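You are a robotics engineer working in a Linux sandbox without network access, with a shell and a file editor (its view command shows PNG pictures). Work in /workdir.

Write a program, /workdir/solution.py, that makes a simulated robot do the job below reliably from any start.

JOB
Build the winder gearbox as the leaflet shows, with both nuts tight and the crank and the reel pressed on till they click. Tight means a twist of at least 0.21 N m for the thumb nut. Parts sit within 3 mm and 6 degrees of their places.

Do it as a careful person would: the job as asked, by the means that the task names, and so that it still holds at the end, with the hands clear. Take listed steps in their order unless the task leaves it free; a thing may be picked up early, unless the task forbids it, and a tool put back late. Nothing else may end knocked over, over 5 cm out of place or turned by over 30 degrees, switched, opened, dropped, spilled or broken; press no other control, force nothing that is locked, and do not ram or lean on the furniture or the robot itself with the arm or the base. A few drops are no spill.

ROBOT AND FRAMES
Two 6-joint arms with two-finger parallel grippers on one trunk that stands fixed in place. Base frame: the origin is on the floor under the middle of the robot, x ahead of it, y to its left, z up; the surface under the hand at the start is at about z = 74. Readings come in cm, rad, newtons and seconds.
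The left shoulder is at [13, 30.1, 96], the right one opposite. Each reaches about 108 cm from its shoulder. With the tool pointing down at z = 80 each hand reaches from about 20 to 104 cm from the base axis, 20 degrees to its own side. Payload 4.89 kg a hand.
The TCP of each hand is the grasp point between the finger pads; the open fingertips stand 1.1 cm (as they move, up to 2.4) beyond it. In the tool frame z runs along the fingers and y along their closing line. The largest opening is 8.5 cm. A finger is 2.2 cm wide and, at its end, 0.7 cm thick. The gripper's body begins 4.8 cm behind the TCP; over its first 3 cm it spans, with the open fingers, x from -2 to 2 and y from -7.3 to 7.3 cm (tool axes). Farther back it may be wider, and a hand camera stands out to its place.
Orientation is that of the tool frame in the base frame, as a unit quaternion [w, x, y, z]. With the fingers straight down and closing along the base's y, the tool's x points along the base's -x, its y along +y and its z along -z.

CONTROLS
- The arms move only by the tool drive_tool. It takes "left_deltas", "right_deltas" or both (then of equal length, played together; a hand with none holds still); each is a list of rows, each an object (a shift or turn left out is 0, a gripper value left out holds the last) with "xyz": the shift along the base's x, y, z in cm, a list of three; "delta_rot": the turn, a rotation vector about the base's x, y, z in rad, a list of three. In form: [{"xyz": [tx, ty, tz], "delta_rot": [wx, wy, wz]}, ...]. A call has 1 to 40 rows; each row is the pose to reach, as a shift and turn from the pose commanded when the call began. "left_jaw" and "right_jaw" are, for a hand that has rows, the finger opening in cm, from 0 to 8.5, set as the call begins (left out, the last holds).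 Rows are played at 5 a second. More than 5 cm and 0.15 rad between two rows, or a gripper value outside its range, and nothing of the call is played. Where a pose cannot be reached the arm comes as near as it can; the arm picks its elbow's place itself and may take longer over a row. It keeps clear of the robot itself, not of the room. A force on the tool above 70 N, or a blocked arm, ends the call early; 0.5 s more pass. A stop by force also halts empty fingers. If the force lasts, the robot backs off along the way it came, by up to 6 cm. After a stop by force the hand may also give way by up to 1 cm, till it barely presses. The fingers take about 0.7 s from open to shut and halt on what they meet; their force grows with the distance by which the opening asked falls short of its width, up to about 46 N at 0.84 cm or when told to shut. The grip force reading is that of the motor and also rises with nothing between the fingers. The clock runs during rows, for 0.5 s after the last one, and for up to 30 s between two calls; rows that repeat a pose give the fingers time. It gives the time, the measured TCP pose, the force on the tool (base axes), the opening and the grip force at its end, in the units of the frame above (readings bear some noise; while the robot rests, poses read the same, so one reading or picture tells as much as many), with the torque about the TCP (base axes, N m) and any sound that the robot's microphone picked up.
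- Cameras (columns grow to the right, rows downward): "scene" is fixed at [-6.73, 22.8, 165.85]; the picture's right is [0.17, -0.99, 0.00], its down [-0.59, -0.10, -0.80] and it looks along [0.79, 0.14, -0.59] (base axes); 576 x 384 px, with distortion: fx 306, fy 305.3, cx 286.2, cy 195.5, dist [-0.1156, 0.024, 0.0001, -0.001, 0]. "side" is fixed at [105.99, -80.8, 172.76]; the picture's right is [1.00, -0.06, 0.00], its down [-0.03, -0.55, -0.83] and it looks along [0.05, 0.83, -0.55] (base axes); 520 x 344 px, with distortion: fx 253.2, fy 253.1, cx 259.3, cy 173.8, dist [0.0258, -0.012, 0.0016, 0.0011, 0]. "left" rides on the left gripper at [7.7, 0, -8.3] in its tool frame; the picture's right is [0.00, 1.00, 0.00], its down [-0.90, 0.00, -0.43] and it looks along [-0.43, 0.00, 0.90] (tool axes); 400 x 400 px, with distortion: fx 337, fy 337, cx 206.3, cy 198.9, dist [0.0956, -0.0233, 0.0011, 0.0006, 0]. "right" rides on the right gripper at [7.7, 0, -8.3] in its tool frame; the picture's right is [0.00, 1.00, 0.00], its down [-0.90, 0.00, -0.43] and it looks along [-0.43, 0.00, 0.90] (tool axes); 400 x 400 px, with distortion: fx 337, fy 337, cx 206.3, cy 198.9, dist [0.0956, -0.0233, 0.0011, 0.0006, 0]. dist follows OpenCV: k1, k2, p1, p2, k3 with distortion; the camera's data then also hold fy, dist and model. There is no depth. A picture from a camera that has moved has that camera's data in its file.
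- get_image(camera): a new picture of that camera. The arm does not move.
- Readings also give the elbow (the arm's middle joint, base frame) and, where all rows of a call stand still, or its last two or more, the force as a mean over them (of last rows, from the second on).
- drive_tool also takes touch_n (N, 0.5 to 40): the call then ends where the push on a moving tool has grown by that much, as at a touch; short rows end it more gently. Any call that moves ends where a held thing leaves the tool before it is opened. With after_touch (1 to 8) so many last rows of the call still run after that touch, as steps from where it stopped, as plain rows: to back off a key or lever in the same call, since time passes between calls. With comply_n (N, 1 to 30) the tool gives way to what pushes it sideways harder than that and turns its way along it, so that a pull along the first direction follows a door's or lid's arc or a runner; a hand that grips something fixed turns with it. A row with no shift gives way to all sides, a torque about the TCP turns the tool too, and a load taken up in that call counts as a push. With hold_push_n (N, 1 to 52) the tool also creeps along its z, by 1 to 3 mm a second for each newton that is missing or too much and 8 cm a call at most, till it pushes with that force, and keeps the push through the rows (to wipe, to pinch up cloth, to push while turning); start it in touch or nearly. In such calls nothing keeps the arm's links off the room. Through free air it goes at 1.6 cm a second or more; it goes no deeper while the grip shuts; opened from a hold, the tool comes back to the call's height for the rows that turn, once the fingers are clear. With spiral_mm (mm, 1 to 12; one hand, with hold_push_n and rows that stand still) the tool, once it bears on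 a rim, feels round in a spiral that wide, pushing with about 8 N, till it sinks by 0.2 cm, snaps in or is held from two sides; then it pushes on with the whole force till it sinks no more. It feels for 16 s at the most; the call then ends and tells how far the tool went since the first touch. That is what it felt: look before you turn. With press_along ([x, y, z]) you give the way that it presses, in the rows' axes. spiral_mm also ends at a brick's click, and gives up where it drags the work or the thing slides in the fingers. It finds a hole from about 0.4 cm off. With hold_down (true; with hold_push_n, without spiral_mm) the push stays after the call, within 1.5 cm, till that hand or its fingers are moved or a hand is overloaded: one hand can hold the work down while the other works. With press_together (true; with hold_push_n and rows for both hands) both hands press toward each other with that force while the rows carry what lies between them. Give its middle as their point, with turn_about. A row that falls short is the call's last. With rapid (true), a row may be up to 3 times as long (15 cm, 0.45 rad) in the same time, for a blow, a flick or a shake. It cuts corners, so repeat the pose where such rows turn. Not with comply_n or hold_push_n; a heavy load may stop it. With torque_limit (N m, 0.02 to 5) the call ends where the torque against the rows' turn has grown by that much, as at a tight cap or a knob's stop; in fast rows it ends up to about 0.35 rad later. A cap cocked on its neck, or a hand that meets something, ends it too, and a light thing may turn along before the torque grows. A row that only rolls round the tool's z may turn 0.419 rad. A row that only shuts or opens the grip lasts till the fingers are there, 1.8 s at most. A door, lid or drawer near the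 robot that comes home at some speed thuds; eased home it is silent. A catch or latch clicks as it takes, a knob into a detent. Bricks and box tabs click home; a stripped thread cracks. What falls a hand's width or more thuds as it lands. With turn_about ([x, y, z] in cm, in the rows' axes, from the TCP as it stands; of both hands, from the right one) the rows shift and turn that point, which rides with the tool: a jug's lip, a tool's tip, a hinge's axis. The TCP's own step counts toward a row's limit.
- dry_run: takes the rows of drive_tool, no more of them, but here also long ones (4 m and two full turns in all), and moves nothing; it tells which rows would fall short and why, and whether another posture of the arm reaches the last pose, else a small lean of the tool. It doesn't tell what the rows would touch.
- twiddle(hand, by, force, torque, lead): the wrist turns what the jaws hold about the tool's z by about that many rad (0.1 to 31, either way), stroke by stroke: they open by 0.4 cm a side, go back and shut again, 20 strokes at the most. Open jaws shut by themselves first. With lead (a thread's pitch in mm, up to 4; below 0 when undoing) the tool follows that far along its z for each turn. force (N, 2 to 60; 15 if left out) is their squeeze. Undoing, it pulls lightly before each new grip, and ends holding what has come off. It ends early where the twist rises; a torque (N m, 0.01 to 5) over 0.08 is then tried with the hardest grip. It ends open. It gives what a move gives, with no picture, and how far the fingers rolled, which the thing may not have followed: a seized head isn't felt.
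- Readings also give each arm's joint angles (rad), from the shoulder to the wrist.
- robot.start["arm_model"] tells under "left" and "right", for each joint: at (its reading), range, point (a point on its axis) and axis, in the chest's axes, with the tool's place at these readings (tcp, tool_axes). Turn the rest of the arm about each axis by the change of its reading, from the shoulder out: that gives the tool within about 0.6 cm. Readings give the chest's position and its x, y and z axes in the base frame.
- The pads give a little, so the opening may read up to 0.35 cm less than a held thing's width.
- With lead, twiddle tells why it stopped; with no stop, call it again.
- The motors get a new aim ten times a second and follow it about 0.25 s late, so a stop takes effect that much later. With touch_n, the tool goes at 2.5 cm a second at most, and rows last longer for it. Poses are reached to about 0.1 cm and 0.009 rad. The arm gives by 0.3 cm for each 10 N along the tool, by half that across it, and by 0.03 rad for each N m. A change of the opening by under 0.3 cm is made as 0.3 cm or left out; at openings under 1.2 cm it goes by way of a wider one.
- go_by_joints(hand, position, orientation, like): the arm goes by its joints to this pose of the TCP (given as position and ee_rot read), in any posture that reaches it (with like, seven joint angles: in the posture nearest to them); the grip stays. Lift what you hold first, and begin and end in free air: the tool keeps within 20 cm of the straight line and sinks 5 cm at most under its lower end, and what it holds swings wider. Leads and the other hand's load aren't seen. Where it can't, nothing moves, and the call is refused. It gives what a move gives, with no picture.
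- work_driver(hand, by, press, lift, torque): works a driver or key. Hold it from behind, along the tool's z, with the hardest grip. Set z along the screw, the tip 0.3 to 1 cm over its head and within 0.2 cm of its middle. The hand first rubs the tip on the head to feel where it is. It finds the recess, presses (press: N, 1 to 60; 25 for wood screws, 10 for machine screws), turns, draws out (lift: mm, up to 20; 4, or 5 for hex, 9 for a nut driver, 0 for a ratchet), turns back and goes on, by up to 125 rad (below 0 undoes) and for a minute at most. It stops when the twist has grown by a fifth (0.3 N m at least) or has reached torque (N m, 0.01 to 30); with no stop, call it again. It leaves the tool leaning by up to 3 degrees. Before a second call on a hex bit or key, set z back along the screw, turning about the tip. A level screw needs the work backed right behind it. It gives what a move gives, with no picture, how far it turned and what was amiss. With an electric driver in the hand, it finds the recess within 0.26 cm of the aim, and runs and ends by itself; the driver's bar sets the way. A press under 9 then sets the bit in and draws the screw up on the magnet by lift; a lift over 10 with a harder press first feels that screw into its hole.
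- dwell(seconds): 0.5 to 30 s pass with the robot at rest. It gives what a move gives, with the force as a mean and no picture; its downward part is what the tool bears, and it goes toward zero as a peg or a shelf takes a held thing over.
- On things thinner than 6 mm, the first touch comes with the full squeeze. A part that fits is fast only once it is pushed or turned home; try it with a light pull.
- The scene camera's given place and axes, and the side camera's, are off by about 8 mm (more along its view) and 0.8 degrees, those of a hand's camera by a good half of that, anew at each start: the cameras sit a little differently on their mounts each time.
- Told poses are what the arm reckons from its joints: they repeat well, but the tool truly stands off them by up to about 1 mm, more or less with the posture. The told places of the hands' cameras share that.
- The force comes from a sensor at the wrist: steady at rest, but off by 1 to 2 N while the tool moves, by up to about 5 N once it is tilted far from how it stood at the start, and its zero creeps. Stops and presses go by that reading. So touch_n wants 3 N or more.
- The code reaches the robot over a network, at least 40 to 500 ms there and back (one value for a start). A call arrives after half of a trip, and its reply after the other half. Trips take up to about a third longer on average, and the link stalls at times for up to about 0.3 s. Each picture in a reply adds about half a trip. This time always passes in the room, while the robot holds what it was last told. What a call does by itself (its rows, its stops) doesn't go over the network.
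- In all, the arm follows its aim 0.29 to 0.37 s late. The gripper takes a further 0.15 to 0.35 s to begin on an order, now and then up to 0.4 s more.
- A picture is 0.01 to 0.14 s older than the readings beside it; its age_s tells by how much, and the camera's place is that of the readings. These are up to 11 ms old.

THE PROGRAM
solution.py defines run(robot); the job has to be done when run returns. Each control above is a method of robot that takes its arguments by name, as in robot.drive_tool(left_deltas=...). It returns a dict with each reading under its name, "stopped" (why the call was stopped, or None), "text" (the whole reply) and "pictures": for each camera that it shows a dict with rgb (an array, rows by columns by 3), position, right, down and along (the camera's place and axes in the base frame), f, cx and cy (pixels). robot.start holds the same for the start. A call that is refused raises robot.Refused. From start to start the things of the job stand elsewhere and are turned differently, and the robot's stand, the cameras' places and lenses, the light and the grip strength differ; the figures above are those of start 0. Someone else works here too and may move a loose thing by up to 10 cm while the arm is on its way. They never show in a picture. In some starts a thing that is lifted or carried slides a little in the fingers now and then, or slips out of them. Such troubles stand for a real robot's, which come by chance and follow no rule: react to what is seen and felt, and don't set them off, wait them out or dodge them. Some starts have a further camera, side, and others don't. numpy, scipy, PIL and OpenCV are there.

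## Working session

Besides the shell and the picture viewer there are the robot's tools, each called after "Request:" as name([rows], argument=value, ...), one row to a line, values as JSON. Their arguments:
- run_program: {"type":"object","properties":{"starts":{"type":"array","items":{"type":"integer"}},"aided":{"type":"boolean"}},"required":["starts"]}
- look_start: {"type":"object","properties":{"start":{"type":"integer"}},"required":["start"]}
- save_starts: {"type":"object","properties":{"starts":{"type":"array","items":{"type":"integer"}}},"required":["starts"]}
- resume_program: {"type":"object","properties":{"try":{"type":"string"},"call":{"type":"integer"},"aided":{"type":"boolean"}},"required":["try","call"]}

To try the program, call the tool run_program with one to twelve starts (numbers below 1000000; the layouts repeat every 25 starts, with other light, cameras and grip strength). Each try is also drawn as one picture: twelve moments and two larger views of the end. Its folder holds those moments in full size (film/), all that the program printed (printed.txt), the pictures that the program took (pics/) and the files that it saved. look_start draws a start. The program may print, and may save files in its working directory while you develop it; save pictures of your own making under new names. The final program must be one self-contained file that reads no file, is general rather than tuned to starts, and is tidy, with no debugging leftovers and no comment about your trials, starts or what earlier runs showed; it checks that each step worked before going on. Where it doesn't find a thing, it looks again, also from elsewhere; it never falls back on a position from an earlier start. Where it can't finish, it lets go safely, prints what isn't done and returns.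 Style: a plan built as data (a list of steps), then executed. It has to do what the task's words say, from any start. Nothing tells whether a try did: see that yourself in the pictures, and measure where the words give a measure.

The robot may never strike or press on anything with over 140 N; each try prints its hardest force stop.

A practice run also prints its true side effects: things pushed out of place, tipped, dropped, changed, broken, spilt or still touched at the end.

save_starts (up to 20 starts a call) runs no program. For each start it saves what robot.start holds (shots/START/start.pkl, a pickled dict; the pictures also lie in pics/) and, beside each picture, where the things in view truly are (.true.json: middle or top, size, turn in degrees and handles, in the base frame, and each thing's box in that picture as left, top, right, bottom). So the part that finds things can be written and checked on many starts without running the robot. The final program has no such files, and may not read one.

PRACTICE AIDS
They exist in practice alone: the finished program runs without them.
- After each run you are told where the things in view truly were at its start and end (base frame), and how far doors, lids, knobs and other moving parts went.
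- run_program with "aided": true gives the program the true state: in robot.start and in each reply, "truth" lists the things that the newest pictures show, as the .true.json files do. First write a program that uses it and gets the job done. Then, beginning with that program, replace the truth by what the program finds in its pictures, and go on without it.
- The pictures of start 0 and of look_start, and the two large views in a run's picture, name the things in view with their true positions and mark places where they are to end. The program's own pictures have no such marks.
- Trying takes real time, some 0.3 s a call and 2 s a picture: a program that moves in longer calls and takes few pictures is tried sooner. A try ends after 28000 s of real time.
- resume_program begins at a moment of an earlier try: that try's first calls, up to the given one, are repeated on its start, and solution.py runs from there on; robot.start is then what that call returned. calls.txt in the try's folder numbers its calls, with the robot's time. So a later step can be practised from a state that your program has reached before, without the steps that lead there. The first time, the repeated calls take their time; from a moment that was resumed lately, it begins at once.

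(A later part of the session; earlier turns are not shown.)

```bash
cd /workdir && sed -n 1,300p src/i_build.py
```

```text
# ---------------------------------------------------------------- the work

@dataclass(eq=False)
class Step:
    """Something to be done, by the builder's method `action`, with a part on the plate's middle line."""
    action: str
    kind: Kind
    x: float
    seat: float                 # the height of the part's underside when it has been lowered
    entry: float = None         # and when it meets its hole or shaft
    slack: float = 0.15         # how far above its seat it may be let go

    def __str__(self):
        return f"{self.action.replace('_', ' ')} the {self.kind.name} at x = {self.x:+.1f} cm"

    def tool(self, grip, height):
        """The tool's pose with the part's underside at this height."""
        return Pose([self.x, 0, height], grip.upright) @ grip.tool

    def miss(self, thing):
        """How far the part is to the side of its hole or shaft."""
        return np.hypot(thing.pose.p[0] - self.x, thing.pose.p[1])

    def is_met_by(self, thing):
        return self.miss(thing) < 0.6 and thing.pose.tilt < 0.2 and thing.pose.p[2] < self.entry + 0.2


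SCOUTING = ((0, 0, 0), (0, -0.35, 0), (0.4, 0, 0), (-0.4, 0, 0), (0, 0.3, 0))      # leans of the hand
PLATE_VIEWS = ((-1.57, 0.0, 30, 8.5), (-1.57, 0.35, 26, 2.0), (0.0, -0.26, 25, 4.0), (1.57, 0.0, 25, 8.5))
SURVEY = ((-32, -4), (-32, 10), (-11, 16), (-11, -4), (11, -4), (11, 16), (31, 14), (31, -4))
# Rounds of a search: the camera's spin in a new survey, the rating worth a closer look, and the rating to be reached.
SEARCHES = ((None, 0.64, SURE), (0.0, MAYBE, SURE), (0.8, MAYBE, 0.6), (-0.8, MAYBE, 0.55))
TIGHT, THREAD, THREAD_ANGLE = 0.3, 1.25, 37.5       # a nut's twist in N m, its pitch in mm, and its way down


def find_kit(robot):
    """Looks for the plate with both hands; gives the arm on its side, steered in the kit's frame."""
    arms = sorted((Arm(robot, hand) for hand in ("left", "right")), key=lambda arm: -abs(arm.aim.p[1]))
    for arm in arms:
        start, side = arm.aim, -arm.sign
        arm.go(start.shifted(max(106 - start.p[2], 0) * Z), Pose([45, 35 * side, 106], DOWN), settle=2)
    for lean in SCOUTING:
        for arm in arms:
            arm.go(Pose(arm.aim.p, turn(lean) @ DOWN), settle=2)
            marks = spot_marks(arm.look(), 77.0)
            if marks:
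                arm = min(arms, key=lambda arm: np.linalg.norm(arm.hub - marks[0]))
                arm.frame = kit_frame(*marks)
                return arm
    raise Failure("the base plate is nowhere to be seen")


class Builder:
    ATTEMPTS = 10

    def __init__(self, arm, plan):
        self.arm, self.bench = arm, Bench()
        self.unplaced = [step for step in plan if step.entry]
        self.hue = self.grip = None
        self.mislaid = None     # the part that is to be looked for if the hand turns out to be empty
        self.tried = []         # the tool's poses at the grips made in this step
        self.alarms = 0         # how often a picture has shown in this step that the part has moved

    # ---- moving

    def move(self, *goals, **options):
        """Moves through free air."""
        stopped = self.arm.go(*goals, **options)
        if stopped:
            raise Trouble(f"a move was cut short ({stopped.split(';')[0]})")

    def room(self, terrain, poses):
        """The least height of the hand and its load over everything, at these poses."""
        p, R = np.array([pose.p for pose in poses]), np.array([pose.R for pose in poses])
        room = terrain.room(p, R, (self.arm.jaw,) if self.grip else (1.0, 4.5, 8.5), terrain.WIDE).min()
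        return min(room, terrain.above(carried(p, R, self.grip.load), terrain.WIDE).min() - 0.7) if self.grip else room

    def raised(self, pose, height=-np.inf):
        """The pose at this height or above, drawn in toward the shoulder until the arm reaches it."""
        pose = pose.shifted(max(height - pose.p[2], 0) * Z)
        inward = level(heading(self.arm.hub - pose.p))
        while self.arm.posture(pose.p, pose.R)[0] < 0.5:
            pose = pose.shifted(0.2 * inward)
        return pose

    def travel(self, goal, jaw=None):
        """Goes up, across and down to the goal, no higher than is needed."""
        terrain, start = self.bench.terrain(), self.arm.aim
        for height in np.arange(min(start.p[2], goal.p[2], 35), 36, 1.0):
            over_start, over_goal = self.raised(start, height), self.raised(goal, height)
            if self.room(terrain, [over_start] + self.arm.path(over_start, over_goal, 1.0)) > 1.0:
                break
        if over_start.p[2] > start.p[2] + 0.1:
            self.move(over_start, settle=0)
        self.move(over_goal, over_goal, goal, jaw=jaw, settle=2)
        if not self.arm.is_at(goal):
            raise Trouble("the arm fell short of its goal")

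    def backed_off(self, tool, jaw, least):
        """The nearest pose back along the fingers at which the hand is above everything."""
        terrain = self.bench.terrain()
        for back in np.arange(least, 9, 0.5):
            pose = tool.shifted(-back * tool.axis)
            if terrain.room(pose.p, pose.R, (jaw,), terrain.LOOSE) > 0.6:
                break
        return self.raised(pose)

    def withdraw(self):
        """Draws the open fingers back."""
        arm = self.arm
        self.move(self.raised(arm.aim.shifted(-arm.aim.axis)), step=0.5, settle=0)
        self.move(self.backed_off(arm.aim, arm.jaw, 2.0), step=1.5)

    # ---- looking

    def look(self):
        view = self.arm.look()
        add_colours(view, self.hue)
        return view

    def view(self, target, distance, pixel=(206, 160), spin=0.0):
        """Takes a picture that shows the target at this pixel, from as near this distance and as plumb as can be."""
        arm, terrain = self.arm, self.bench.terrain()
        outward = level(heading(target - arm.hub))
        ray = arm.mount.R @ unit([(pixel[0] - 206) / 337, (pixel[1] - 199) / 337, 1])
        ways = [(farther, lean) for farther in range(0, 14, 2) for lean in np.radians(np.arange(-35, 50, 5))]
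        for farther, lean in sorted(ways, key=lambda way: way[0] + 25 * way[1] ** 2):
            R = tool_axes(heading(-outward) + spin, lean * np.cross(outward, Z))
            pose = Pose(target - R @ (arm.mount.p + (distance + farther) * ray), R)
            if arm.reaches(pose.p, R, 1.5) and self.room(terrain, [pose]) > 2:
                self.travel(pose, 8.5)
                return self.look()
        return None

    def measure_kit(self):
        """Finds the kit's frame and the camera's mount exactly."""
        arm, views, offset = self.arm, [], np.zeros(3)
        for spin, pitch, distance, jaw in PLATE_VIEWS:
            R = tool_axes(spin) @ turn(-pitch * Y)
            self.move(Pose(PLATE_TOP * Z - R @ (MOUNT.p + distance * MOUNT.axis), R), jaw=jaw, settle=2)
            views.append(arm.look())
            offset += arm.bias @ arm.told.R / len(PLATE_VIEWS)
        if np.linalg.norm(offset) > 0.14:       # the readings put this camera off the usual place
            arm.told_mount = arm.told_mount.shifted(offset)
            for view in views:
                view.tool_in_base = view.tool_in_base @ Pose(-offset)
        frame, mount, quality = calibrate(views, arm.frame, arm.told_mount)
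        if quality < 0.65:
            raise Trouble("the base plate could not be measured")
        arm.frame, arm.mount, self.hue = frame, mount, wood_hue(views)

    @property
    def kinds(self):
        """The kinds to look out for: of the parts still to be fitted, and of the last one fitted."""
        return list(dict.fromkeys([step.kind for step in self.unplaced] + [thing.kind for thing in self.bench.fitted[-1:]]))

    def surplus(self, kind):
        """How many more loose parts of this kind are in sight than are still to be fitted."""
        return self.bench.count(kind) - sum(step.kind is kind for step in self.unplaced)

    def survey(self, spin=0.0):
        """Looks over the whole board and its surroundings."""
        views = list(filter(None, (self.view(np.array([x, y, 0.0]), 33, spin=spin) for x, y in SURVEY)))
        for view in views:
            self.bench.notice([view], self.kinds)
        self.bench.clutter = spot_clutter(views, [FIXTURES] + self.bench.fitted + self.bench.loose)

    def look_round(self, thing):
        """Looks over the surroundings of the place where a part has gone missing."""
        self.bench.strays.add(thing.kind)
        view = self.view(thing.middle * [1, 1, 0], 33)
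        if view:
            self.bench.notice([view], self.kinds, thing.middle, 16.0)

    def search(self, thing, surplus):
        """Looks for a missing part round its place, and then all over, unless this surplus of its kind is in sight."""
        self.look_round(thing)
        if self.surplus(thing.kind) < surplus:
            self.survey()

    def inspect(self, thing, spin, sure):
        """Looks at a part from near by, from two sides; gives it, if it is there, and the views."""
        distance, apart = (34, 30) if thing.kind is COVER else (20, 100)
        views = [self.view(thing.middle, distance, (206 + side * apart, 170), spin) for side in (-1, 1)]
        if not all(views):
            return None, []
        self.bench.notice(views, self.kinds, thing.middle, 5.0)
        step = self.unplaced[0]
        if step.miss(thing) < 1.2:
            dropped_on = threaded(views, step.kind, step.x, step.seat, step.entry)
            self.bench.loose = weeded(self.bench.loose + [dropped_on] * (dropped_on.score > SURE))
        found = [other for other in self.bench.loose if other.kind is thing.kind and other.score > sure
                 and np.linalg.norm(other.middle - thing.middle) < 1.5]
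        return (found[0] if found else None), views

    def find(self, kind):
        """A loose part of this kind, freshly seen, and the views that show it.  One that is in the way comes first."""
        def promise(thing):
            return min(thing.score, 0.75) + 0.2 * (PLATE.distance(thing.middle * [1, 1, 0]) < 2)

        for spin, worth, sure in SEARCHES:
            if spin is not None:
                self.bench.strays.add(kind)
                self.survey(spin)
            doubted = []
            for _ in range(6):
                rest = [thing for thing in self.bench.loose if thing.kind is kind and promise(thing) > worth
                        and all(np.linalg.norm(thing.middle - spot) > 1.5 for spot in doubted)]
                if not rest:
                    break
                likely = max(rest, key=lambda thing: promise(thing) - 0.001 * np.linalg.norm(thing.middle - self.arm.aim.p))
                thing, views = (likely, []) if likely.is_racked else self.inspect(likely, spin or 0.0, sure)
                if thing:
                    return thing, views
                doubted.append(likely.middle)
                if likely.score > SURE:
                    self.look_round(likely)
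        raise Failure(f"no {kind.name} is to be seen")

    def alarm(self, message):
        """Acts on what a picture seems to show, unless pictures keep crying wolf."""
        self.alarms += 1
        if self.alarms <= 3:
            raise Trouble(message)

    # ---- handling

    @property
    def is_holding(self):
        return self.grip is not None and self.arm.jaw > 0.3

    @property
    def held(self):
        """The part in the fingers, where the grip puts it."""
        return Thing(self.grip.kind, self.arm.pose @ self.grip.tool.inverse())

    def plan_grip(self, step, seen):
        """The part and the best grip on it for this step.  Where there is no room, loose neighbours must give way."""
        def surcharge(thing, grip):
            tool, places = thing.pose @ grip.tool, [step.tool(grip, height) for height in (step.seat, step.entry + 2)]
            if not all(arm.reaches(place.p, place.R) for place in places) if grip.is_true else step.is_met_by(thing):
                return np.inf
            return 3 * jostling(tool, grip.opening, neighbours) + sum(
                2 * np.exp(-np.linalg.norm(rotvec(tool.R @ tried.R.T)) / 0.6)
                for tried in self.tried if np.linalg.norm(tool.p - tried.p) < 3)

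        arm = self.arm
        for neighbours in ([], self.bench.neighbours(seen)):
            thing, grip = choose_grip(seen, self.bench.terrain(seen, *neighbours), arm, surcharge)
            if grip:
                return thing, grip
        self.shove(seen)
        raise Trouble(f"the {step.kind.name} has had to be shoved to where the fingers can get at it")

    def pick(self, step):
        """Takes a part for this step."""
        arm = self.arm
        seen, views = self.find(step.kind)
        self.mislaid, seen.score = seen, min(seen.score, SURE)
        thing, grip = self.plan_grip(step, seen)
        self.tried.append(thing.pose @ grip.tool)
        self.travel(self.backed_off(thing.pose @ grip.tool, grip.opening, 3.0), grip.opening)
        view = self.look()
        if views:
            if rating([view], thing.kind, refine([view], thing.kind, thing.pose, LEVEL)) < MAYBE - 0.1:
                self.alarm(f"the {thing.kind.name} is no longer where it was")
            elif thing.is_level:
                thing.pose = refine([view], thing.kind, thing.pose, LEVEL)
            else:
                thing.pose = refine(views + [view], thing.kind, thing.pose, ANYHOW / 2)
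        tool = thing.pose @ grip.tool
        self.move(self.raised(tool.shifted(-3 * tool.axis)), settle=0)
        arm.go(tool, step=0.5, touch_n=6)
        if np.linalg.norm(arm.pose.p - tool.p) > 0.3:
            raise Trouble(f"the fingers did not get down to the {thing.kind.name}")
        arm.set_jaw(0)
        if not (arm.jaw > 0.4 if grip.is_rough else -0.4 < arm.jaw - grip.width < 0.2):
            raise Trouble(f"the fingers closed to {arm.jaw:.2f} cm, which is not the {thing.kind.name}")
        self.bench.forget(seen)
        self.grip = replace(grip, tool=thing.pose.inverse() @ arm.pose, width=arm.jaw)
        if not step.is_met_by(self.held):
            self.move(self.raised(arm.aim, arm.aim.p[2] + 1.5), step=0.5, settle=0)

    def way_out(self, thing):
        """The tool's first and last pose as the shut fingers shove a hemmed-in part to where there is more room."""
        arm, terrain, ground = self.arm, self.bench.terrain(thing), self.bench.ground(thing.kind)
        skin, lengths, ways = thing.pose(thing.kind.skin), np.arange(21), []
        height = max(skin[:, 2].min(), ground.under(skin).min()) + 0.25 + finger_tip(0)
        for angle in heading(thing.pose.R[:, 0]) + np.arange(0, 6.2, np.pi / 8):
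            shifts = lengths[:, None] * level(angle)
            behind = ((skin - thing.middle) @ level(angle)).min() - 1.5
            p = np.r_[thing.middle[:2], height] + behind * level(angle) + shifts
            gaps = ground.gap(skin + shifts[:, None]).min(1)
            is_free = (gaps > min(gaps[0], 0) - 0.25) & (INLAND.distance(thing.middle + shifts) < 0)
            gain = np.minimum(self.bench.space(thing.middle + shifts, thing), 5) - 0.04 * lengths
            for R in map(tool_axes, angle + np.arange(0, 6.2, np.pi / 2)):
                able = is_free & arm.reaches(p, R) & (terrain.room(p, R, (0,), terrain.TIGHT) > 0)
                ways += [(gain[i], Pose(p[0], R), Pose(p[i], R)) for i in lengths[np.logical_and.accumulate(able)][2:]]
        if not ways:
            raise Trouble(f"the fingers cannot get at the {thing.kind.name}")
```

```bash
cd /workdir && sed -n 300,600p src/i_build.py; cat src/z_run.py
```

```text
            raise Trouble(f"the fingers cannot get at the {thing.kind.name}")
        return max(ways, key=lambda way: way[0])[1:]

    def shove(self, thing):
        start, end = self.way_out(thing)
        self.travel(self.backed_off(start, 0, 2.0), 0)
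        self.move(start, step=0.5, touch_n=6)
        self.arm.go(end, step=0.5, touch_n=12)
        thing.pose = thing.pose.shifted(self.arm.pose.p - start.p)
        self.move(self.arm.aim.shifted(0.5 * unit(start.p - end.p)))

    def resting_place(self):
        """The part's pose on a free spot of the board where the hand can put it down and take it again."""
        def effort(pose):
            is_averted = grip.kind is CRANK and pose.R[0, 0] < -0.7       # the wrist may not roll that far
            return np.linalg.norm(rotvec((pose @ grip.tool).R @ arm.aim.R.T)) + 3 * is_averted

        arm, grip, terrain = self.arm, self.grip, self.bench.terrain()
        if grip.kind is COVER:
            return Pose(COVER_REST, grip.upright)
        lean = turn(swing(grip.up, Z))
        lowest = min((grip.kind.cloud @ grip.up).min(), (grip.tool(finger_points(grip.width)) @ grip.up).min())
        spots = np.array([[x, y, 0] for x in np.arange(-28, 29, 2.0) for y in np.arange(-5, 14, 2.0)])
        free = self.bench.space(spots + 0.5 * Z)
        cost = -np.minimum(free, grip.kind.radius + 4) + 0.03 * np.linalg.norm(spots - arm.aim.p, axis=1)
        for spot in spots[np.argsort(cost)]:
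            poses = [Pose(spot - lowest * Z - turn(a * Z) @ lean @ grip.kind.middle * [1, 1, 0], turn(a * Z) @ lean)
                     for a in np.arange(0, 6.2, np.pi / 8)]
            for pose in sorted(poses, key=effort):
                tool = pose @ grip.tool
                way = np.array([tool.p - back * tool.axis + 0.15 * Z for back in (0, 1.5, 3, 4.5)])
                axes = np.array([tool.R] * len(way))
                if (arm.reaches(way, axes, 2).all() and arm.reaches(spot + 6 * Z, tool_axes(0), 2)
                        and terrain.room(way, axes, (grip.width, grip.opening), terrain.WIDE).min() > -0.1):
                    return pose
        raise Trouble(f"there is no free spot to put the {grip.kind.name} down")

    def put_down(self):
        """Stands the held part on the board, to take it anew."""
        arm, grip = self.arm, self.grip
        tool = self.resting_place() @ grip.tool
        self.travel(self.raised(tool.shifted(2.5 * Z)))
        arm.go(tool.shifted(-0.5 * Z), step=0.25, touch_n=4)
        self.bench.loose.append(self.held)
        self.grip = self.mislaid = None
        arm.set_jaw(grip.opening)
        self.withdraw()

    def fetch(self, step):
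        """Gets a part for this step truly into the fingers, standing it up first if it lies or leans."""
        for _ in range(4):
            self.pick(step)
            if self.grip.is_true:
                return
            self.put_down()
        raise Trouble(f"the {step.kind.name} will not stand upright")

    def carry(self, step):
        """Carries the held part to just over its hole or shaft."""
        arm, grip = self.arm, self.grip
        self.travel(step.tool(grip, step.entry + 1.8))
        if not self.is_holding:
            raise Trouble(f"the {step.kind.name} has slipped out of the fingers")
        view = self.look()
        if step.kind not in (AXLE, SHORT_SPACER) and has_slid(view, step.kind, view.tool @ grip.tool.inverse()):
            self.alarm(f"the {step.kind.name} has slid in the fingers")
        arm.go(step.tool(grip, step.entry + 0.5), step=0.45, touch_n=5, settle=0)

    def lower(self, step):
        """Brings the held part down onto its seat; one that has dropped onto its shaft is not lifted off again."""
        arm = self.arm
        if not step.is_met_by(self.held):
            self.carry(step)
        arm.sounds.clear()
        for attempt in range(4):
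            arm.go(arm.aim.shifted((step.seat - 0.35 - self.held.pose.p[2]) * Z), step=0.2, touch_n=5)
            if self.is_down(step, step.slack):
                return
            if step.kind.meshes and self.held.pose.p[2] < step.seat + 1.2 and attempt != 2:
                self.mesh()
            else:
                arm.push([arm.aim] * 3, 15 if step.kind is AXLE else 10, spiral_mm=6 if attempt else 4,
                         press_along=(arm.frame.R @ -Z).tolist())
            if self.is_down(step, 0.7 if step.kind is AXLE and attempt else step.slack):
                return
            if step.miss(self.held) > 0.8:
                break
        raise Trouble(f"the {step.kind.name} does not go down onto its seat")

    def is_down(self, step, slack):
        """Whether the part is on its seat, or has left the fingers when its shaft could guide it there."""
        height = self.held.pose.p[2]
        if not self.is_holding and (height > step.entry - 0.5 or step.kind.meshes):
            raise Trouble(f"the {step.kind.name} has slipped out of the fingers")
        return height < step.seat + slack or not self.is_holding

    def mesh(self):
        """Rocks a gear that stands on its neighbour's teeth, under a light push."""
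        arm, middle = self.arm, self.held.pose.p
        angles = 0.15 * np.sin(np.linspace(0, 2 * np.pi, 17))
        arm.push([arm.aim.turned(angle * Z, middle) for angle in angles], 5)

    def let_go(self, step):
        """Leaves the part in its place."""
        axes = turn(heading(self.held.pose.R[:, 0]) * Z)
        grip, self.grip, self.mislaid = self.grip, None, None
        self.unplaced.remove(step)
        self.bench.fitted.append(Thing(step.kind, Pose([step.x, 0, step.seat], axes)))
        self.arm.set_jaw(grip.opening)
        self.withdraw()

    def confirm(self, step):
        """Looks whether the part just let go of is on its seat; if that is not plain, whether it lies elsewhere."""
        view, thing = self.look(), self.bench.fitted[-1]
        if rating([view], step.kind, refine([view], step.kind, thing.pose, LEVEL / 2, (0.25, 0.15))) < 0.2:
            self.search(thing, 1)
            if self.surplus(step.kind) > 0:
                self.unplaced.insert(0, step)
                self.bench.fitted.remove(thing)
                raise Trouble(f"the {step.kind.name} has not stayed on its seat")

    def touch(self, step, x):
        """Sets the shut finger tips on the part at x; gives how far it stands above its place there."""
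        top = Pose([x, 0, step.seat + step.kind.solids[0].head[0, 2] + finger_tip(0)], tool_axes(0))
        self.travel(top.shifted(2.5 * Z), 0)
        self.arm.go(top.shifted(-0.5 * Z), step=0.3, touch_n=5)
        return self.arm.pose.p[2] - top.p[2]

    def twiddle(self, angle):
        """Turns the nut down, or up for an angle below 0; gives how far it went and whether it came to a stop."""
        arm, turned = self.arm, 0.0
        while turned < abs(angle):
            reply = arm.call("twiddle", hand=arm.hand, by=12.5 * np.sign(angle), force=15, torque=TIGHT,
                             lead=THREAD * np.sign(angle))
            if reply["stopped"]:
                return turned, reply["stopped"]
            turned += 12.5
        return turned, None

    # ---- the actions of the plan

    def fit(self, step):
        if step in self.unplaced:
            self.fetch(step)
            self.lower(step)
            self.let_go(step)
            self.confirm(step)

    def screw_on(self, step):
        if step in self.unplaced:
            self.fetch(step)
            self.lower(step)
            turned, stopped = self.twiddle(2 * THREAD_ANGLE)
            if "torque" not in str(stopped) or turned < 0.6 * THREAD_ANGLE:
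                self.twiddle(-turned - 25)
                self.arm.set_jaw(0)
                raise Trouble("the nut did not run down and come tight")
            self.let_go(step)

    def press_down(self, step):
        """Feels whether the part is right down on its seat, and presses it harder and harder where it is not."""
        arm = self.arm
        for force in (10, 15, 20, 25, 30):
            is_seated = True
            for x in (-8.5, 8.5) if step.kind is COVER else (step.x,):
                height = self.touch(step, x)
                if height < -0.35:
                    raise Failure(f"the {step.kind.name} is no longer on its seat")
                if height > 0.2:
                    is_seated = False
                    arm.push([arm.aim] * 8, force)
                self.move(arm.aim.shifted(1.5 * Z), step=0.75)
            if is_seated:
                return
        raise Failure(f"the {step.kind.name} stays above its seat")

    def press_home(self, step):
        """Presses on the part, harder and harder, till it clicks."""
        arm = self.arm
        for force in (22, 32, 42, 52):
            if arm.has_clicked:
                break
            self.touch(step, step.x)
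            arm.push([arm.aim] * 12, force)
            self.move(arm.aim.shifted(1.5 * Z), step=0.75)
        if not arm.has_clicked:
            raise Trouble(f"the {step.kind.name} does not click")

    def line_up(self, step):
        """Turns the crank, if need be, till its arm points at the reel."""
        arm, hub = self.arm, np.array([step.x, 0, step.seat])
        for _ in range(4):
            view = self.view(hub + 2 * X, 17)
            if view is None:
                raise Trouble("the crank cannot be brought into view")
            angle = crank_angle(view, hub)
            if abs(angle) < 0.04:
                return
            tool = Pose(hub + (0.35 + finger_tip(2.2)) * Z, tool_axes(angle))
            self.travel(tool.shifted(3.5 * Z), 4.0)
            self.move(tool, step=0.5, touch_n=6)
            arm.set_jaw(0)
            arm.go(Pose(tool.p, tool_axes(0)), settle=2, torque_limit=0.5)
            arm.set_jaw(4.0)
            self.withdraw()
            self.press_home(step)
        raise Failure("the crank's arm does not stay turned toward the reel")

    # ---- running the plan

    def recover(self):
        """After a mishap: puts down what the hand still holds, or else looks for what it has lost."""
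        arm = self.arm
        mislaid = self.held if self.grip else self.mislaid
        if self.is_holding:
            self.move(self.raised(arm.aim, arm.aim.p[2] + 2), step=1.0)
            self.put_down()
        else:
            self.grip = self.mislaid = None
            arm.set_jaw(arm.jaw + 1.5)
            self.withdraw()
            if mislaid:
                self.search(mislaid, 0)
        for step in self.unplaced[:1] if mislaid else ():
            if step.miss(mislaid) < 6:      # a part may have dropped onto its shaft
                self.bench.loose.append(Thing(step.kind, Pose([step.x, 0, step.seat]), 0.6))

    def persist(self, name, action, *arguments):
        """Runs an action till it has gone through without a mishap."""
        self.tried, self.alarms = [], 0
        for attempt in range(self.ATTEMPTS):
            try:
                if attempt:
                    self.recover()
                return action(*arguments)
            except (Trouble, self.arm.robot.Refused, ValueError, IndexError, cv2.error) as trouble:
                print(f"{name}: {trouble}")
        raise Failure("too many attempts have failed")

    def stand_clear(self):
        """Puts down what the hand holds, and lifts it well away."""
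        if self.grip:
            self.recover()
        self.move(self.raised(self.arm.aim, 25), jaw=self.arm.jaw)


A1, A2, A3, A4 = AXLE_X
PLAN = [
    *(Step("fit", AXLE, x, seat=0.8, entry=2.0) for x in (A4, A3, A2, A1)),
    *(Step("press_down", AXLE, x, seat=0.8) for x in AXLE_X),
    Step("fit", CRANK_GEAR, A1, seat=2.0, entry=5.8),
    Step("fit", SHORT_SPACER, A3, seat=2.0, entry=5.8),
    Step("fit", LONG_SPACER, A4, seat=2.0, entry=5.8),
    Step("fit", DOUBLE_GEAR, A2, seat=2.0, entry=5.8),
    Step("fit", DOUBLE_GEAR, A3, seat=3.0, entry=5.8),
    Step("fit", SHORT_SPACER, A2, seat=4.0, entry=5.8),
    Step("fit", REEL_GEAR, A4, seat=4.0, entry=5.8),
    *(Step("fit", PILLAR, x, seat=2.0, entry=7.2) for x in STUD_X),
    Step("fit", COVER, 0.0, seat=5.1, entry=7.2, slack=1.4),
    Step("press_down", COVER, 0.0, seat=5.1),
    *(Step("screw_on", NUT, x, seat=6.45, entry=7.2) for x in STUD_X),
    Step("fit", CRANK, A1, seat=6.25, entry=7.1),
    Step("press_home", CRANK, A1, seat=6.1),
    Step("fit", REEL, A4, seat=6.25, entry=7.1),
    Step("press_home", REEL, A4, seat=6.1),
    Step("line_up", CRANK, A1, seat=6.1),
]


def run(robot):
    builder, to_do = None, list(PLAN)
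    try:
        builder = Builder(find_kit(robot), PLAN)
        builder.persist("measure the kit", builder.measure_kit)
        builder.persist("look over the bench", builder.survey)
        while to_do:
            builder.persist(to_do[0], getattr(builder, to_do[0].action), to_do[0])
            to_do.pop(0)
        print("The gearbox is built.")
    except (Failure, robot.Refused) as failure:
        print(f"Giving up: {failure}. Not done:", "; ".join(map(str, to_do)))
    if builder:
        try:
            builder.persist("stand clear", builder.stand_clear)
        except Failure:
            print("The hand could not be drawn clear.")
```

```bash
cd /workdir && cat dev/xp.py dev/bx.sh dev/tr.sh dev/t_pg.py dev/lg.py; ls runs/034_start194
```

```text
# ---- development harness (not part of the final program)
import pickle, os, time, io, traceback, sys
np.set_printoptions(precision=2, suppress=True, linewidth=170)
KINDS={k.name:k for k in (CRANK_GEAR, DOUBLE_GEAR, REEL_GEAR, SHORT_SPACER, LONG_SPACER, PILLAR, NUT, CRANK, REEL, AXLE, COVER)}
TRUE={'crank gear':'crank gear','double gear':'double gear','reel gear':'reel gear','short spacer':'short spacer','long spacer':'long spacer','pillar':'metal pillar','thumb nut':'thumb nut','crank':'crank','reel':'take-up reel','axle':'steel axle','cover':'acrylic cover'}
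def enc(o):
    if isinstance(o,Kind): return ('#K',o.name) if o.name in KINDS else ('#C',o.solids[0].middle,o.solids[0].half)
    if isinstance(o,Step): return ('#T',str(o))
    if isinstance(o,(Pose,Thing,Grip,Bench,Arm)): return ('#O',type(o).__name__,{k:enc(v) for k,v in vars(o).items() if k not in('robot','reply')})
    if isinstance(o,list): return [enc(x) for x in o]
    if isinstance(o,set): return {enc(x) for x in o}
    return o
def dec(o):
    if isinstance(o,tuple) and o and isinstance(o[0],str):
        if o[0]=='#K': return KINDS[o[1]]
        if o[0]=='#S': return [p for p in PLAN if p.action!='press_down'][o[1]]
        if o[0]=='#T': return next(p for p in PLAN if str(p)==o[1])
        if o[0]=='#C': return Kind('clutter',[Solid(*zip(o[1]-o[2],o[1]+o[2]))])
        if o[0]=='#O':
            c=globals()[o[1]]; x=c.__new__(c); x.__dict__.update({k:dec(v) for k,v in o[2].items()})
            if c is Bench: x.__dict__.setdefault('strays',set())
            if c is Arm: x.__dict__.setdefault('told_mount',MOUNT)
            return x
    if isinstance(o,list): return [dec(x) for x in o]
    if isinstance(o,set): return {dec(x) for x in o}
    return o
def words(t): return ' '.join(l.split('; the commanded')[0] for l in t.split('\n') if not l.startswith(('left_','right_','chest','time','left joints','right joints')))
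class Spy:
    def __init__(s, robot):
        s.r=robot; s.Refused=robot.Refused; s.start=robot.start; s.n=0; s.log=[]; s.truth=robot.start.get('truth') or []; s.state=robot.start; s.b=None; s.step=-1; s.f=open('trace.txt','w'); s.calls=[]
    def say(s,*a): print(f"[{s.n} t{s.state['time']:.0f} p{len(s.log)}]",*a,file=s.f,flush=True)
    def __getattr__(s, name):
        f=getattr(s.r,name)
        def g(**kw):
            o=f(**kw); s.n+=1
            if o.get('truth') is not None: s.truth=o['truth']
            tag='/'.join(fr.name for fr in traceback.extract_stack() if hasattr(Builder,fr.name) and fr.name not in('look','view','persist','move'))
            if name=='get_image':
                c=kw['camera']; pic=dict(o['pictures'][c]); pic['rgb']=cv2.imencode('.png',np.uint8(pic['rgb']))[1]
                b=s.b; s.log.append(dict(n=s.n,name=tag,step=s.step,cam=c,pic=pic,jaw=s.state[c+'_gripper_width'],truth=s.truth,
                    b=b and dict(frame=enc(b.arm.frame),mount=enc(b.arm.mount),tm=enc(b.arm.told_mount),hue=b.hue,grip=enc(b.grip),bench=enc(b.bench))))
                if 'heard' in o['text']: s.say('  !',name,words(o['text'])[:300])
            elif 'time' in o:
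                s.state=o; t=words(o['text'])
                s.calls.append((s.n,s.step,tag,name,{k:(len(v) if k.endswith('deltas') else v) for k,v in kw.items()},{k:v for k,v in o.items() if k not in('pictures','truth')}))
                if any(w in t for w in('sound','thud','click','crack','heard')) or (o['stopped'] and 'as was asked' not in str(o['stopped'])): s.say('  !',name,t[:300])
            return o
        return g
def brief(arm): return f"F{arm.force.round(1)} w{arm.jaw:.2f} | "+words(arm.reply['text'])[:170]
def desc(t): return f"{t.kind.name} {t.middle.round(2)} T{np.degrees(t.pose.tilt):.0f} s{t.score:.2f}"
_slide=slide
def slide(view,kind,pose):
    r=_slide(view,kind,pose)
    if SPY: SPY[0].say('  slide',np.round(r,2))
    return r
SPY=[]
_push=Arm.push
def push(s,poses,force,**k):
    _push(s,poses,force,**k); b=s.robot.b
    s.robot.say('  push',force,k.get('spiral_mm'),b.grip and b.held.pose.p,[words(c[5]['text'])[:150] for c in s.robot.calls[-7:] if 'hold_push_n' in c[4]][-1],'| after',s.force.round(1),s.pose.p)
Arm.push=push
class Dev(Builder):
    def vs(s,thing):
        T=[(s.arm.frame.local(t['centre']),t) for t in s.arm.robot.truth if t['name']==TRUE[thing.kind.name]]
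        if not T: return ''
        c,t=min(T,key=lambda x:np.linalg.norm(x[0]-thing.middle)); return f"truth-est {(c-thing.middle).round(2)} T{t.get('tilt')}"
    def note(s,*a): s.arm.robot.say(' ',*a)
    def inspect(s,thing,*a):
        r=super().inspect(thing,*a); s.note('inspect',desc(thing),'->',r[0] and desc(r[0]),s.vs(r[0] or thing)); return r
    def survey(s,*a):
        t0=time.process_time(); super().survey(*a); s.note('survey',f'cpu {time.process_time()-t0:.0f}','; '.join(desc(t) for t in s.bench.loose),'CLUTTER',[(t.pose.p[:2].round().tolist(),t.kind.solids[0].half.round(1).tolist()) for t in s.bench.clutter])
    def look_round(s,thing):
        super().look_round(thing); s.note('look_round',desc(thing),'->','; '.join(desc(t)+' '+s.vs(t) for t in s.bench.loose if t.kind is thing.kind))
    def pick(s,step):
        super().pick(step); g=s.grip; tip=g.tool.p+finger_tip(g.width)*g.tool.R[:,2]
        s.note('picked',f"w{s.arm.jaw:.2f} pitch{np.degrees(np.arccos(np.clip(-g.tool.R[2,2],-1,1))):.0f} rest{np.degrees(np.arccos(min(g.up[2],1))):.0f} true{int(g.is_true)} rough{int(g.is_rough)} open{g.opening-g.width:.1f} tip{tip.round(2)}")
    def look(s):
        v=super().look()
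        if s.grip: s.note('held',s.vs(Thing(s.grip.kind,v.tool@s.grip.tool.inverse())))
        return v
    def is_down(s,step,slack):
        s.note('down?',f"h-seat {s.held.pose.p[2]-step.seat:.2f} xy {(s.held.pose.p-step.x*X)[:2]}",brief(s.arm)[:90]); return super().is_down(step,slack)
    def confirm(s,step):
        super().confirm(step); s.note('left',s.vs(s.bench.fitted[-1]))
    def touch(s,*a):
        r=super().touch(*a); s.note('touch',round(r,2),brief(s.arm)[:60]); return r
    def twiddle(s,*a):
        r=super().twiddle(*a); s.note('twiddle',r,s.held.pose.p); return r
    def shove(s,thing):
        s.note('SHOVE',desc(thing),[p.p for p in s.way_out(thing)]); super().shove(thing)
    def recover(s):
        s.note('RECOVER',s.arm.pose.p,brief(s.arm)); super().recover()
import builtins; LOUD=False
def print(*a,**k):
    if 'file' in k or str(a[0]).startswith(('all done','FAILED','ok')) or LOUD: builtins.print(*a,**k)
    if SPY and 'file' not in k: SPY[0].say('PRINT',*a)
    if SPY and 'file' not in k and sys.exc_info()[0] not in(None,Trouble,Failure): SPY[0].say('BUG',traceback.format_exc())
DROPS=0; DUE=set(); RNG=[]
_drive=Arm.drive; WHEN=[]
def drive(s,poses,jaw=None,**k):
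    spy=s.robot; b=getattr(spy,'b',None)
    if b and b.grip and WHEN and 'hold_push_n' not in k and jaw is None:
        left=WHEN[0]-spy.state['time']
        if left<0.2*len(poses)+0.5:
            WHEN.clear(); n=int(np.clip((left-0.4)/0.2,0,len(poses)-1))
            if n and _drive(s,poses[:n],**k): return 'stopped before the injection'
            _drive(s,(poses[n:]+poses[-1:]*2)[:3],s.jaw+1.5,**k); spy.say('INJECT drop at',b.held.pose.p,b.grip.kind.name)
            _drive(s,[s.aim]*2); _drive(s,[s.aim]*2,0); return 'injected: the held thing left the tool'
    r=_drive(s,poses,jaw,**k)
    if b and jaw==0 and len(poses)==2 and s.jaw>0.4 and spy.step in DUE and RNG[0].random()<0.8:
        DUE.discard(spy.step); WHEN[:]=[spy.state['time']+RNG[0].uniform(1.3,5.5)]
    elif jaw is not None and jaw>0: WHEN.clear()
    return r
Arm.drive=drive
def save(spy,b,i):
    pickle.dump(dict(n=spy.n,i=i,b={k:enc(v) for k,v in vars(b).items() if not isinstance(v,View)}),open(f'state_{i}.pkl','wb'))
def begin(robot):
    spy=Spy(robot); SPY.append(spy); i=0
    if RESUME:
        s=pickle.load(open(RESUME.split('@')[0],'rb')); b=Dev.__new__(Dev); b.__dict__.update({k:dec(v) for k,v in s['b'].items()}); b.arm.robot=spy; b.arm.reply=spy.start; spy.n=s['n']; spy.b=b; i=s['i']
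        if '@' in RESUME:
            l=pickle.load(open(os.path.dirname(RESUME)+'/log.pkl','rb'))[int(RESUME.split('@')[1])-1]
            b.bench=dec(l['b']['bench']); spy.n=l['n']; b.arm.reply=spy.dwell(seconds=0.5); b.arm.aim_in_base=b.arm.told.shifted(b.arm.bias); b.arm.look()
    else:
        b=spy.b=Dev(find_kit(spy),PLAN); b.persist('measure',b.measure_kit); b.persist('survey',b.survey)
    return spy,b,i
def finish():
    pickle.dump(SPY[0].log,open('log.pkl','wb')); pickle.dump(SPY[0].calls,open('calls.pkl','wb'))
def run(robot):
    i=-1
    try:
        spy,b,i=begin(robot)
        RNG.append(np.random.default_rng(int(abs(b.arm.mount.p[0]*1e7))%100000)); DUE.update(DROPS if isinstance(DROPS,list) else RNG[0].choice([n for n,p in enumerate(PLAN) if p.entry],DROPS,replace=False).tolist())
        for i in (STEPS or range(i,len(PLAN))):
            spy.step=i; save(spy,b,i); spy.say('STEP',i,PLAN[i]); b.persist(PLAN[i],getattr(b,PLAN[i].action),PLAN[i])
        b.persist('clear',b.stand_clear); print('all done',round(spy.state['time']))
    except Exception:
        SPY[0].say(traceback.format_exc()); SPY[0].b and SPY[0].b.persist('clear',SPY[0].b.stand_clear); print('FAILED at',i,traceback.format_exc()[-100:])
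    finally: finish()
#!/bin/bash
# build a development version: bx.sh [state.pkl[@picture]] [steps]
cd /workdir; cat src/[a-y]_*.py dev/xp.py > solution.py
echo "RESUME='$1'; STEPS=${2:-None}" >> solution.py; python3 -c "
exec(open('solution.py').read())
if '@' in RESUME: print('call',pickle.load(open(os.path.dirname(RESUME)+'/log.pkl','rb'))[int(RESUME.split('@')[1])-1]['n'])
elif RESUME: print('call',pickle.load(open(RESUME,'rb'))['n'])"
#!/bin/bash
# tr.sh run from-call to-call : trace lines
grep -v "^  File\|^    \|the .* tool went since" /workdir/runs/$1/trace.txt | awk -v a=$2 -v b=$3 '{n=substr($1,2)+0; if(n>=a&&n<=b)print}' | sed 's/survey cpu \([0-9]*\).*CLUTTER/survey cpu \1 CLUTTER/' | cut -c1-${4:-200}
exec(open('/workdir/dev/lg.py').read())
def at(run,i,k,kind,redo=False):
    b=builder_of(run,i); L=pickle.load(open(f'/workdir/runs/{run}/log.pkl','rb')); b.bench=bench_of(L[k-1]); b.tried=[]
    V=[pic_view(L[k-2]),pic_view(L[k-1])]
    seen=max((t for t in b.bench.loose if t.kind is kind and not t.is_racked),key=lambda t:t.score)
    b.bench.notice(V,[kind],seen.middle,5.0)
    seen=max((t for t in b.bench.loose if t.kind is kind and not t.is_racked),key=lambda t:t.score)
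    print(run,desc(seen),[(c,t) for n,c,t,_ in truth_of(L[k-1],TRUE[kind.name])][:2])
    b.shove=lambda t:print('  shove',[(p.p,round(spin_and_lean(p.R)[0],2)) for p in b.way_out(t)])
    for n in range(3):
        t0=time.time()
        try:
            th,g=b.plan_grip(PLAN[i],seen); tool=th.pose@g.tool; b.tried.append(tool)
            print('  tool',tool.p,'axis',tool.axis,'closing',tool.R[:,1],'w',g.width,g.opening,'rough',g.is_rough,'jost',round(jostling(tool,g.opening,b.bench.neighbours(seen)),2),round(time.time()-t0))
        except Trouble as e: print('  ',e,round(time.time()-t0)); break
if __name__=='__main__':
    at('029_start168',3,42,AXLE); at('029_start155',17,105,COVER); at('029_start155',17,109,COVER); at('029_start155',17,113,COVER)
import sys,glob,pickle,time;sys.path.insert(0,'/workdir/dev')
exec(open('/workdir/dev/off.py').read())
exec(open('/workdir/dev/xp.py').read())
np.set_printoptions(precision=2,suppress=True,linewidth=170)
def pic_view(l,colours=True):
    pic=dict(l['pic']); pic['rgb']=cv2.imdecode(pic['rgb'],1); b=l['b']
    v=View(pic,l['jaw'],dec(b['frame']) if b else Pose(),dec(b['mount']) if b else MOUNT,dec(b['tm']) if b and 'tm' in b else MOUNT)
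    if b and b['hue'] is not None and colours: add_colours(v,b['hue'])
    return v
def bench_of(l): return dec(l['b']['bench'])
def grip_of(l): return dec(l['b']['grip'])
def truth_of(l,name=None):
    f=dec(l['b']['frame']); return [(t['name'],f.local(t['centre']),t.get('tilt'),t) for t in l['truth'] if name in(None,t['name'])]
class R0:
    def __init__(s,st): s.start=pickle.load(open(f'/workdir/shots/{st%25}/start.pkl','rb'))
def builder_of(run,i):
    s=pickle.load(open(f'/workdir/runs/{run}/state_{i}.pkl','rb')); b=Builder.__new__(Builder); b.__dict__.update({k:dec(v) for k,v in s['b'].items()}); b.arm.reply=R0(int(run.split('start')[1])).start; return b
LOUD=True
calls.pkl
calls.txt
film
film.png
log.pkl
pics
printed.txt
solution.py
state_0.pkl
state_1.pkl
state_10.pkl
state_2.pkl
state_3.pkl
state_4.pkl
state_5.pkl
state_6.pkl
state_7.pkl
state_8.pkl
state_9.pkl
trace.txt
```

```bash
cd /workdir && grep -n "" runs/034_start194/trace.txt | tail -75 | cut -c1-230
```

```text
34:[103 t224 p25] STEP 7 press down the axle at x = +5.7 cm
35:[105 t228 p25]   touch 0.02 F[0.4 0.6 0.9] w0.00 | stopped in row 11 (left hand): the fo
36:[106 t230 p25] STEP 8 fit the crank gear at x = -5.7 cm
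37:[110 t236 p27]   inspect crank gear [  4.06 -12.21   1.63] T20 s0.81 -> crank gear [  4.18 -12.17   1.96] T20 s0.77 truth-est [-0.04  0.02 -0.05] T20
38:[116 t248 p28]   picked w1.31 pitch0 rest0 true0 rough0 open1.9 tip[-0.03 -0.02  2.89]
39:[127 t267 p30]   inspect crank gear [21.96  3.06  2.56] T0 s1.00 -> crank gear [21.95  3.05  2.52] T0 s0.84 truth-est [-0.04 -0.01 -0.02] T0
40:[133 t278 p31]   picked w1.31 pitch0 rest0 true1 rough0 open1.9 tip[-0.02  0.01  2.83]
41:[136 t283 p32]   held truth-est [-0.04  0.09  0.01] T0
42:[136 t283 p32]   slide [0.11 0.59]
43:[138 t291 p32]   down? h-seat -0.01 xy [-0.07  0.05] F[-1.   0.6  0.1] w1.31 | stopped in row 25 (left hand): the force on the tool changed by 
44:[142 t295 p33]   left truth-est [-0.04  0.03 -0.02] T0
45:[142 t295 p33] STEP 9 fit the short spacer at x = +1.9 cm
46:[147 t303 p35]   inspect short spacer [31.79  3.75  0.5 ] T0 s0.91 -> short spacer [31.81  3.76  0.5 ] T0 s0.92 truth-est [-0.07  0.04  0.01] T0
47:[153 t316 p36]   picked w1.36 pitch0 rest0 true1 rough0 open1.8 tip[-0.01 -0.07  0.19]
48:[156 t321 p36] INJECT drop at [8.52 0.83 9.51] short spacer
49:[158 t324 p36] PRINT fit the short spacer at x = +1.9 cm: a move was cut short (injected: the held thing left the tool)
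50:[158 t324 p36]   RECOVER [ 8.57  0.78 12.15] F[ 0.4  0.1 -0.1] w0.00 | 
51:[163 t332 p37]   look_round short spacer [ 8.53  0.83 10.01] T0 s1.00 -> short spacer [14.43  1.49  0.5 ] T0 s0.94 truth-est [-0.09  0.07  0.01] T0; short spacer [31.6   6.96  0.5 ] T0 s0.91 truth-est [-0.07  0.03  0.01] T0; sh
52:[167 t343 p39]   inspect short spacer [14.43  1.49  0.5 ] T0 s0.94 -> short spacer [14.42  1.48  0.5 ] T0 s0.94 truth-est [-0.08  0.08  0.01] T0
53:[173 t355 p40]   picked w1.41 pitch0 rest0 true1 rough0 open1.8 tip[0.62 0.03 0.13]
54:[176 t359 p41]   held truth-est [-0.12  0.06  0.03] T0
55:[178 t367 p41]   down? h-seat -0.00 xy [-0.03 -0.05] F[-0.3  0.3  0.4] w1.41 | stopped in row 25 (left hand): the force on the tool changed by 
56:[182 t371 p42]   left truth-est [-0.01  0.02  0.01] T0
57:[182 t371 p42] STEP 10 fit the long spacer at x = +5.7 cm
58:[187 t379 p44]   inspect long spacer [ 19.72 -10.83   0.  ] T0 s0.83 -> long spacer [ 19.69 -10.8    0.  ] T0 s0.80 truth-est [-0.06 -0.02  0.01] T0
59:[193 t391 p45]   picked w1.41 pitch20 rest0 true1 rough0 open1.8 tip[-0.01 -0.91  0.95]
60:[196 t396 p45] INJECT drop at [10.37 -3.53  7.59] long spacer
61:[198 t399 p45] PRINT fit the long spacer at x = +5.7 cm: a move was cut short (injected: the held thing left the tool)
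62:[198 t399 p45]   RECOVER [10.67 -3.79 10.84] F[-0.1 -0.1 -0.2] w0.00 | 
63:[203 t406 p46]   look_round long spacer [10.45 -3.6   8.61] T5 s1.00 -> long spacer [ 7.26 -4.65  0.68] T90 s0.82 truth-est [-0.07 -0.08  0.03] T90
64:[207 t419 p48]   inspect long spacer [ 7.26 -4.65  0.68] T90 s0.82 -> long spacer [ 7.21 -4.66  0.68] T90 s0.79 truth-est [-0.02 -0.07  0.03] T90
65:[211 t433 p49] PRINT fit the long spacer at x = +5.7 cm: the fingers did not get down to the long spacer
66:[211 t433 p49]   RECOVER [ 7.3  -5.51  5.54] F[0.1 0.4 0. ] w1.95 | stopped in row 3 (left hand): the force on the tool changed by as much as was asked
67:[216 t440 p50]   look_round long spacer [ 7.21 -4.66  0.68] T90 s0.66 -> long spacer [ 7.28 -4.65  0.68] T90 s0.79 truth-est [-0.08 -0.08  0.03] T90
68:[220 t450 p52]   inspect long spacer [ 7.28 -4.65  0.68] T90 s0.79 -> long spacer [ 7.22 -4.64  0.68] T90 s0.80 truth-est [-0.03 -0.09  0.03] T90
69:[224 t468 p53] PRINT fit the long spacer at x = +5.7 cm: the fingers did not get down to the long spacer
70:[224 t468 p53]   RECOVER [ 7.32 -5.11  5.58] F[0.9 0.1 1.2] w1.95 | stopped in row 3 (left hand): the force on the tool changed by as much as was asked
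71:[229 t478 p54]   look_round long spacer [ 7.31 -4.8   0.68] T90 s0.66 -> long spacer [ 7.28 -4.64  0.68] T90 s0.80 truth-est [-0.08 -0.09  0.03] T90
72:[233 t489 p56]   inspect long spacer [ 7.28 -4.64  0.68] T90 s0.80 -> long spacer [ 7.24 -4.67  0.68] T90 s0.80 truth-est [-0.04 -0.06  0.03] T90
73:[237 t504 p57] PRINT fit the long spacer at x = +5.7 cm: the fingers did not get down to the long spacer
74:[237 t504 p57]   RECOVER [ 7.24 -5.24  5.52] F[ 0.7 -0.   2.8] w1.92 | stopped in row 3 (left hand): the force on the tool changed by as much as was asked
75:[242 t511 p58]   look_round long spacer [ 7.24 -4.67  0.68] T90 s0.66 -> long spacer [ 7.23 -4.68  0.68] T90 s0.75 truth-est [-0.04 -0.04  0.03] T90
76:[246 t522 p60]   inspect long spacer [ 7.23 -4.68  0.68] T90 s0.75 -> long spacer [ 7.22 -4.66  0.68] T90 s0.80 truth-est [-0.03 -0.06  0.03] T90
77:[250 t539 p61] PRINT fit the long spacer at x = +5.7 cm: the fingers did not get down to the long spacer
78:[250 t539 p61]   RECOVER [ 7.35 -5.14  5.56] F[-0.1  0.4  0.1] w1.92 | stopped in row 3 (left hand): the force on the tool changed by as much as was asked
79:[255 t549 p62]   look_round long spacer [ 7.3  -4.8   0.68] T90 s0.66 -> long spacer [ 7.26 -4.64  0.68] T90 s0.78 truth-est [-0.06 -0.08  0.03] T90
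80:[259 t560 p64]   inspect long spacer [ 7.26 -4.64  0.68] T90 s0.78 -> long spacer [ 7.22 -4.65  0.68] T90 s0.82 truth-est [-0.03 -0.08  0.03] T90
81:[263 t573 p65] PRINT fit the long spacer at x = +5.7 cm: the fingers did not get down to the long spacer
82:[263 t573 p65]   RECOVER [ 7.41 -5.98  5.69] F[ 0.6 -0.   0.6] w1.92 | stopped in row 2 (left hand): the force on the tool changed by as much as was asked
83:[268 t580 p66]   look_round long spacer [ 7.22 -4.65  0.68] T90 s0.66 -> long spacer [ 7.25 -4.67  0.68] T90 s0.76 truth-est [-0.06 -0.06  0.03] T90
84:[272 t591 p68]   inspect long spacer [ 7.25 -4.67  0.68] T90 s0.76 -> long spacer [ 7.22 -4.66  0.68] T90 s0.80 truth-est [-0.03 -0.07  0.03] T90
85:[276 t608 p69] PRINT fit the long spacer at x = +5.7 cm: the fingers did not get down to the long spacer
86:[276 t608 p69]   RECOVER [ 7.56 -8.24  5.08] F[ 1.5 -0.8  3.1] w1.92 | stopped in row 2 (left hand): the force on the tool changed by as much as was asked
87:[281 t620 p70]   look_round long spacer [ 7.29 -4.69  0.68] T90 s0.66 -> long spacer [ 7.25 -4.65  0.68] T90 s0.79 truth-est [-0.06 -0.07  0.03] T90
88:[285 t631 p72]   inspect long spacer [ 7.25 -4.65  0.68] T90 s0.79 -> long spacer [ 7.23 -4.67  0.68] T90 s0.79 truth-est [-0.04 -0.05  0.03] T90
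89:[289 t645 p73] PRINT fit the long spacer at x = +5.7 cm: the fingers did not get down to the long spacer
90:[289 t645 p73]   RECOVER [ 7.26 -5.19  5.53] F[0.6 0.1 1.4] w2.00 | stopped in row 3 (left hand): the force on the tool changed by as much as was asked
91:[294 t652 p74]   look_round long spacer [ 7.27 -4.64  0.68] T90 s0.66 -> long spacer [ 7.27 -4.67  0.68] T90 s0.78 truth-est [-0.08 -0.06  0.03] T90
92:[298 t662 p76]   inspect long spacer [ 7.27 -4.67  0.68] T90 s0.78 -> long spacer [ 7.23 -4.65  0.68] T90 s0.77 truth-est [-0.04 -0.08  0.03] T90
93:[302 t678 p77] PRINT fit the long spacer at x = +5.7 cm: the fingers did not get down to the long spacer
94:[302 t678 p77]   RECOVER [ 7.36 -5.18  5.57] F[0.6 0.8 0.7] w1.92 | stopped in row 3 (left hand): the force on the tool changed by as much as was asked
95:[307 t688 p78]   look_round long spacer [ 7.23 -4.65  0.68] T90 s0.66 -> long spacer [ 7.27 -4.65  0.68] T90 s0.78 truth-est [-0.07 -0.08  0.03] T90
96:[311 t698 p80]   inspect long spacer [ 7.27 -4.65  0.68] T90 s0.78 -> long spacer [ 7.22 -4.66  0.68] T90 s0.77 truth-est [-0.03 -0.07  0.03] T90
97:[315 t712 p81] PRINT fit the long spacer at x = +5.7 cm: the fingers did not get down to the long spacer
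98:[315 t712 p81] Traceback (most recent call last):
99:  File "solution.py", line 2149, in run
100:    spy.step=i; save(spy,b,i); spy.say('STEP',i,PLAN[i]); b.persist(PLAN[i],getattr(b,PLAN[i].action),PLAN[i])
101:                                                          ~~~~~~~~~^^^^^^^^^^^^^^^^^^^^^^^^^^^^^^^^^^^^^^^^^^^
102:  File "solution.py", line 1981, in persist
103:    raise Failure("too many attempts have failed")
104:<run_path>.Failure: too many attempts have failed
105:
106:[316 t714 p81] PRINT FAILED at 10    raise Failure("too many attempts have failed")
107:<run_path>.Failure: too many attempts have failed
108:
```

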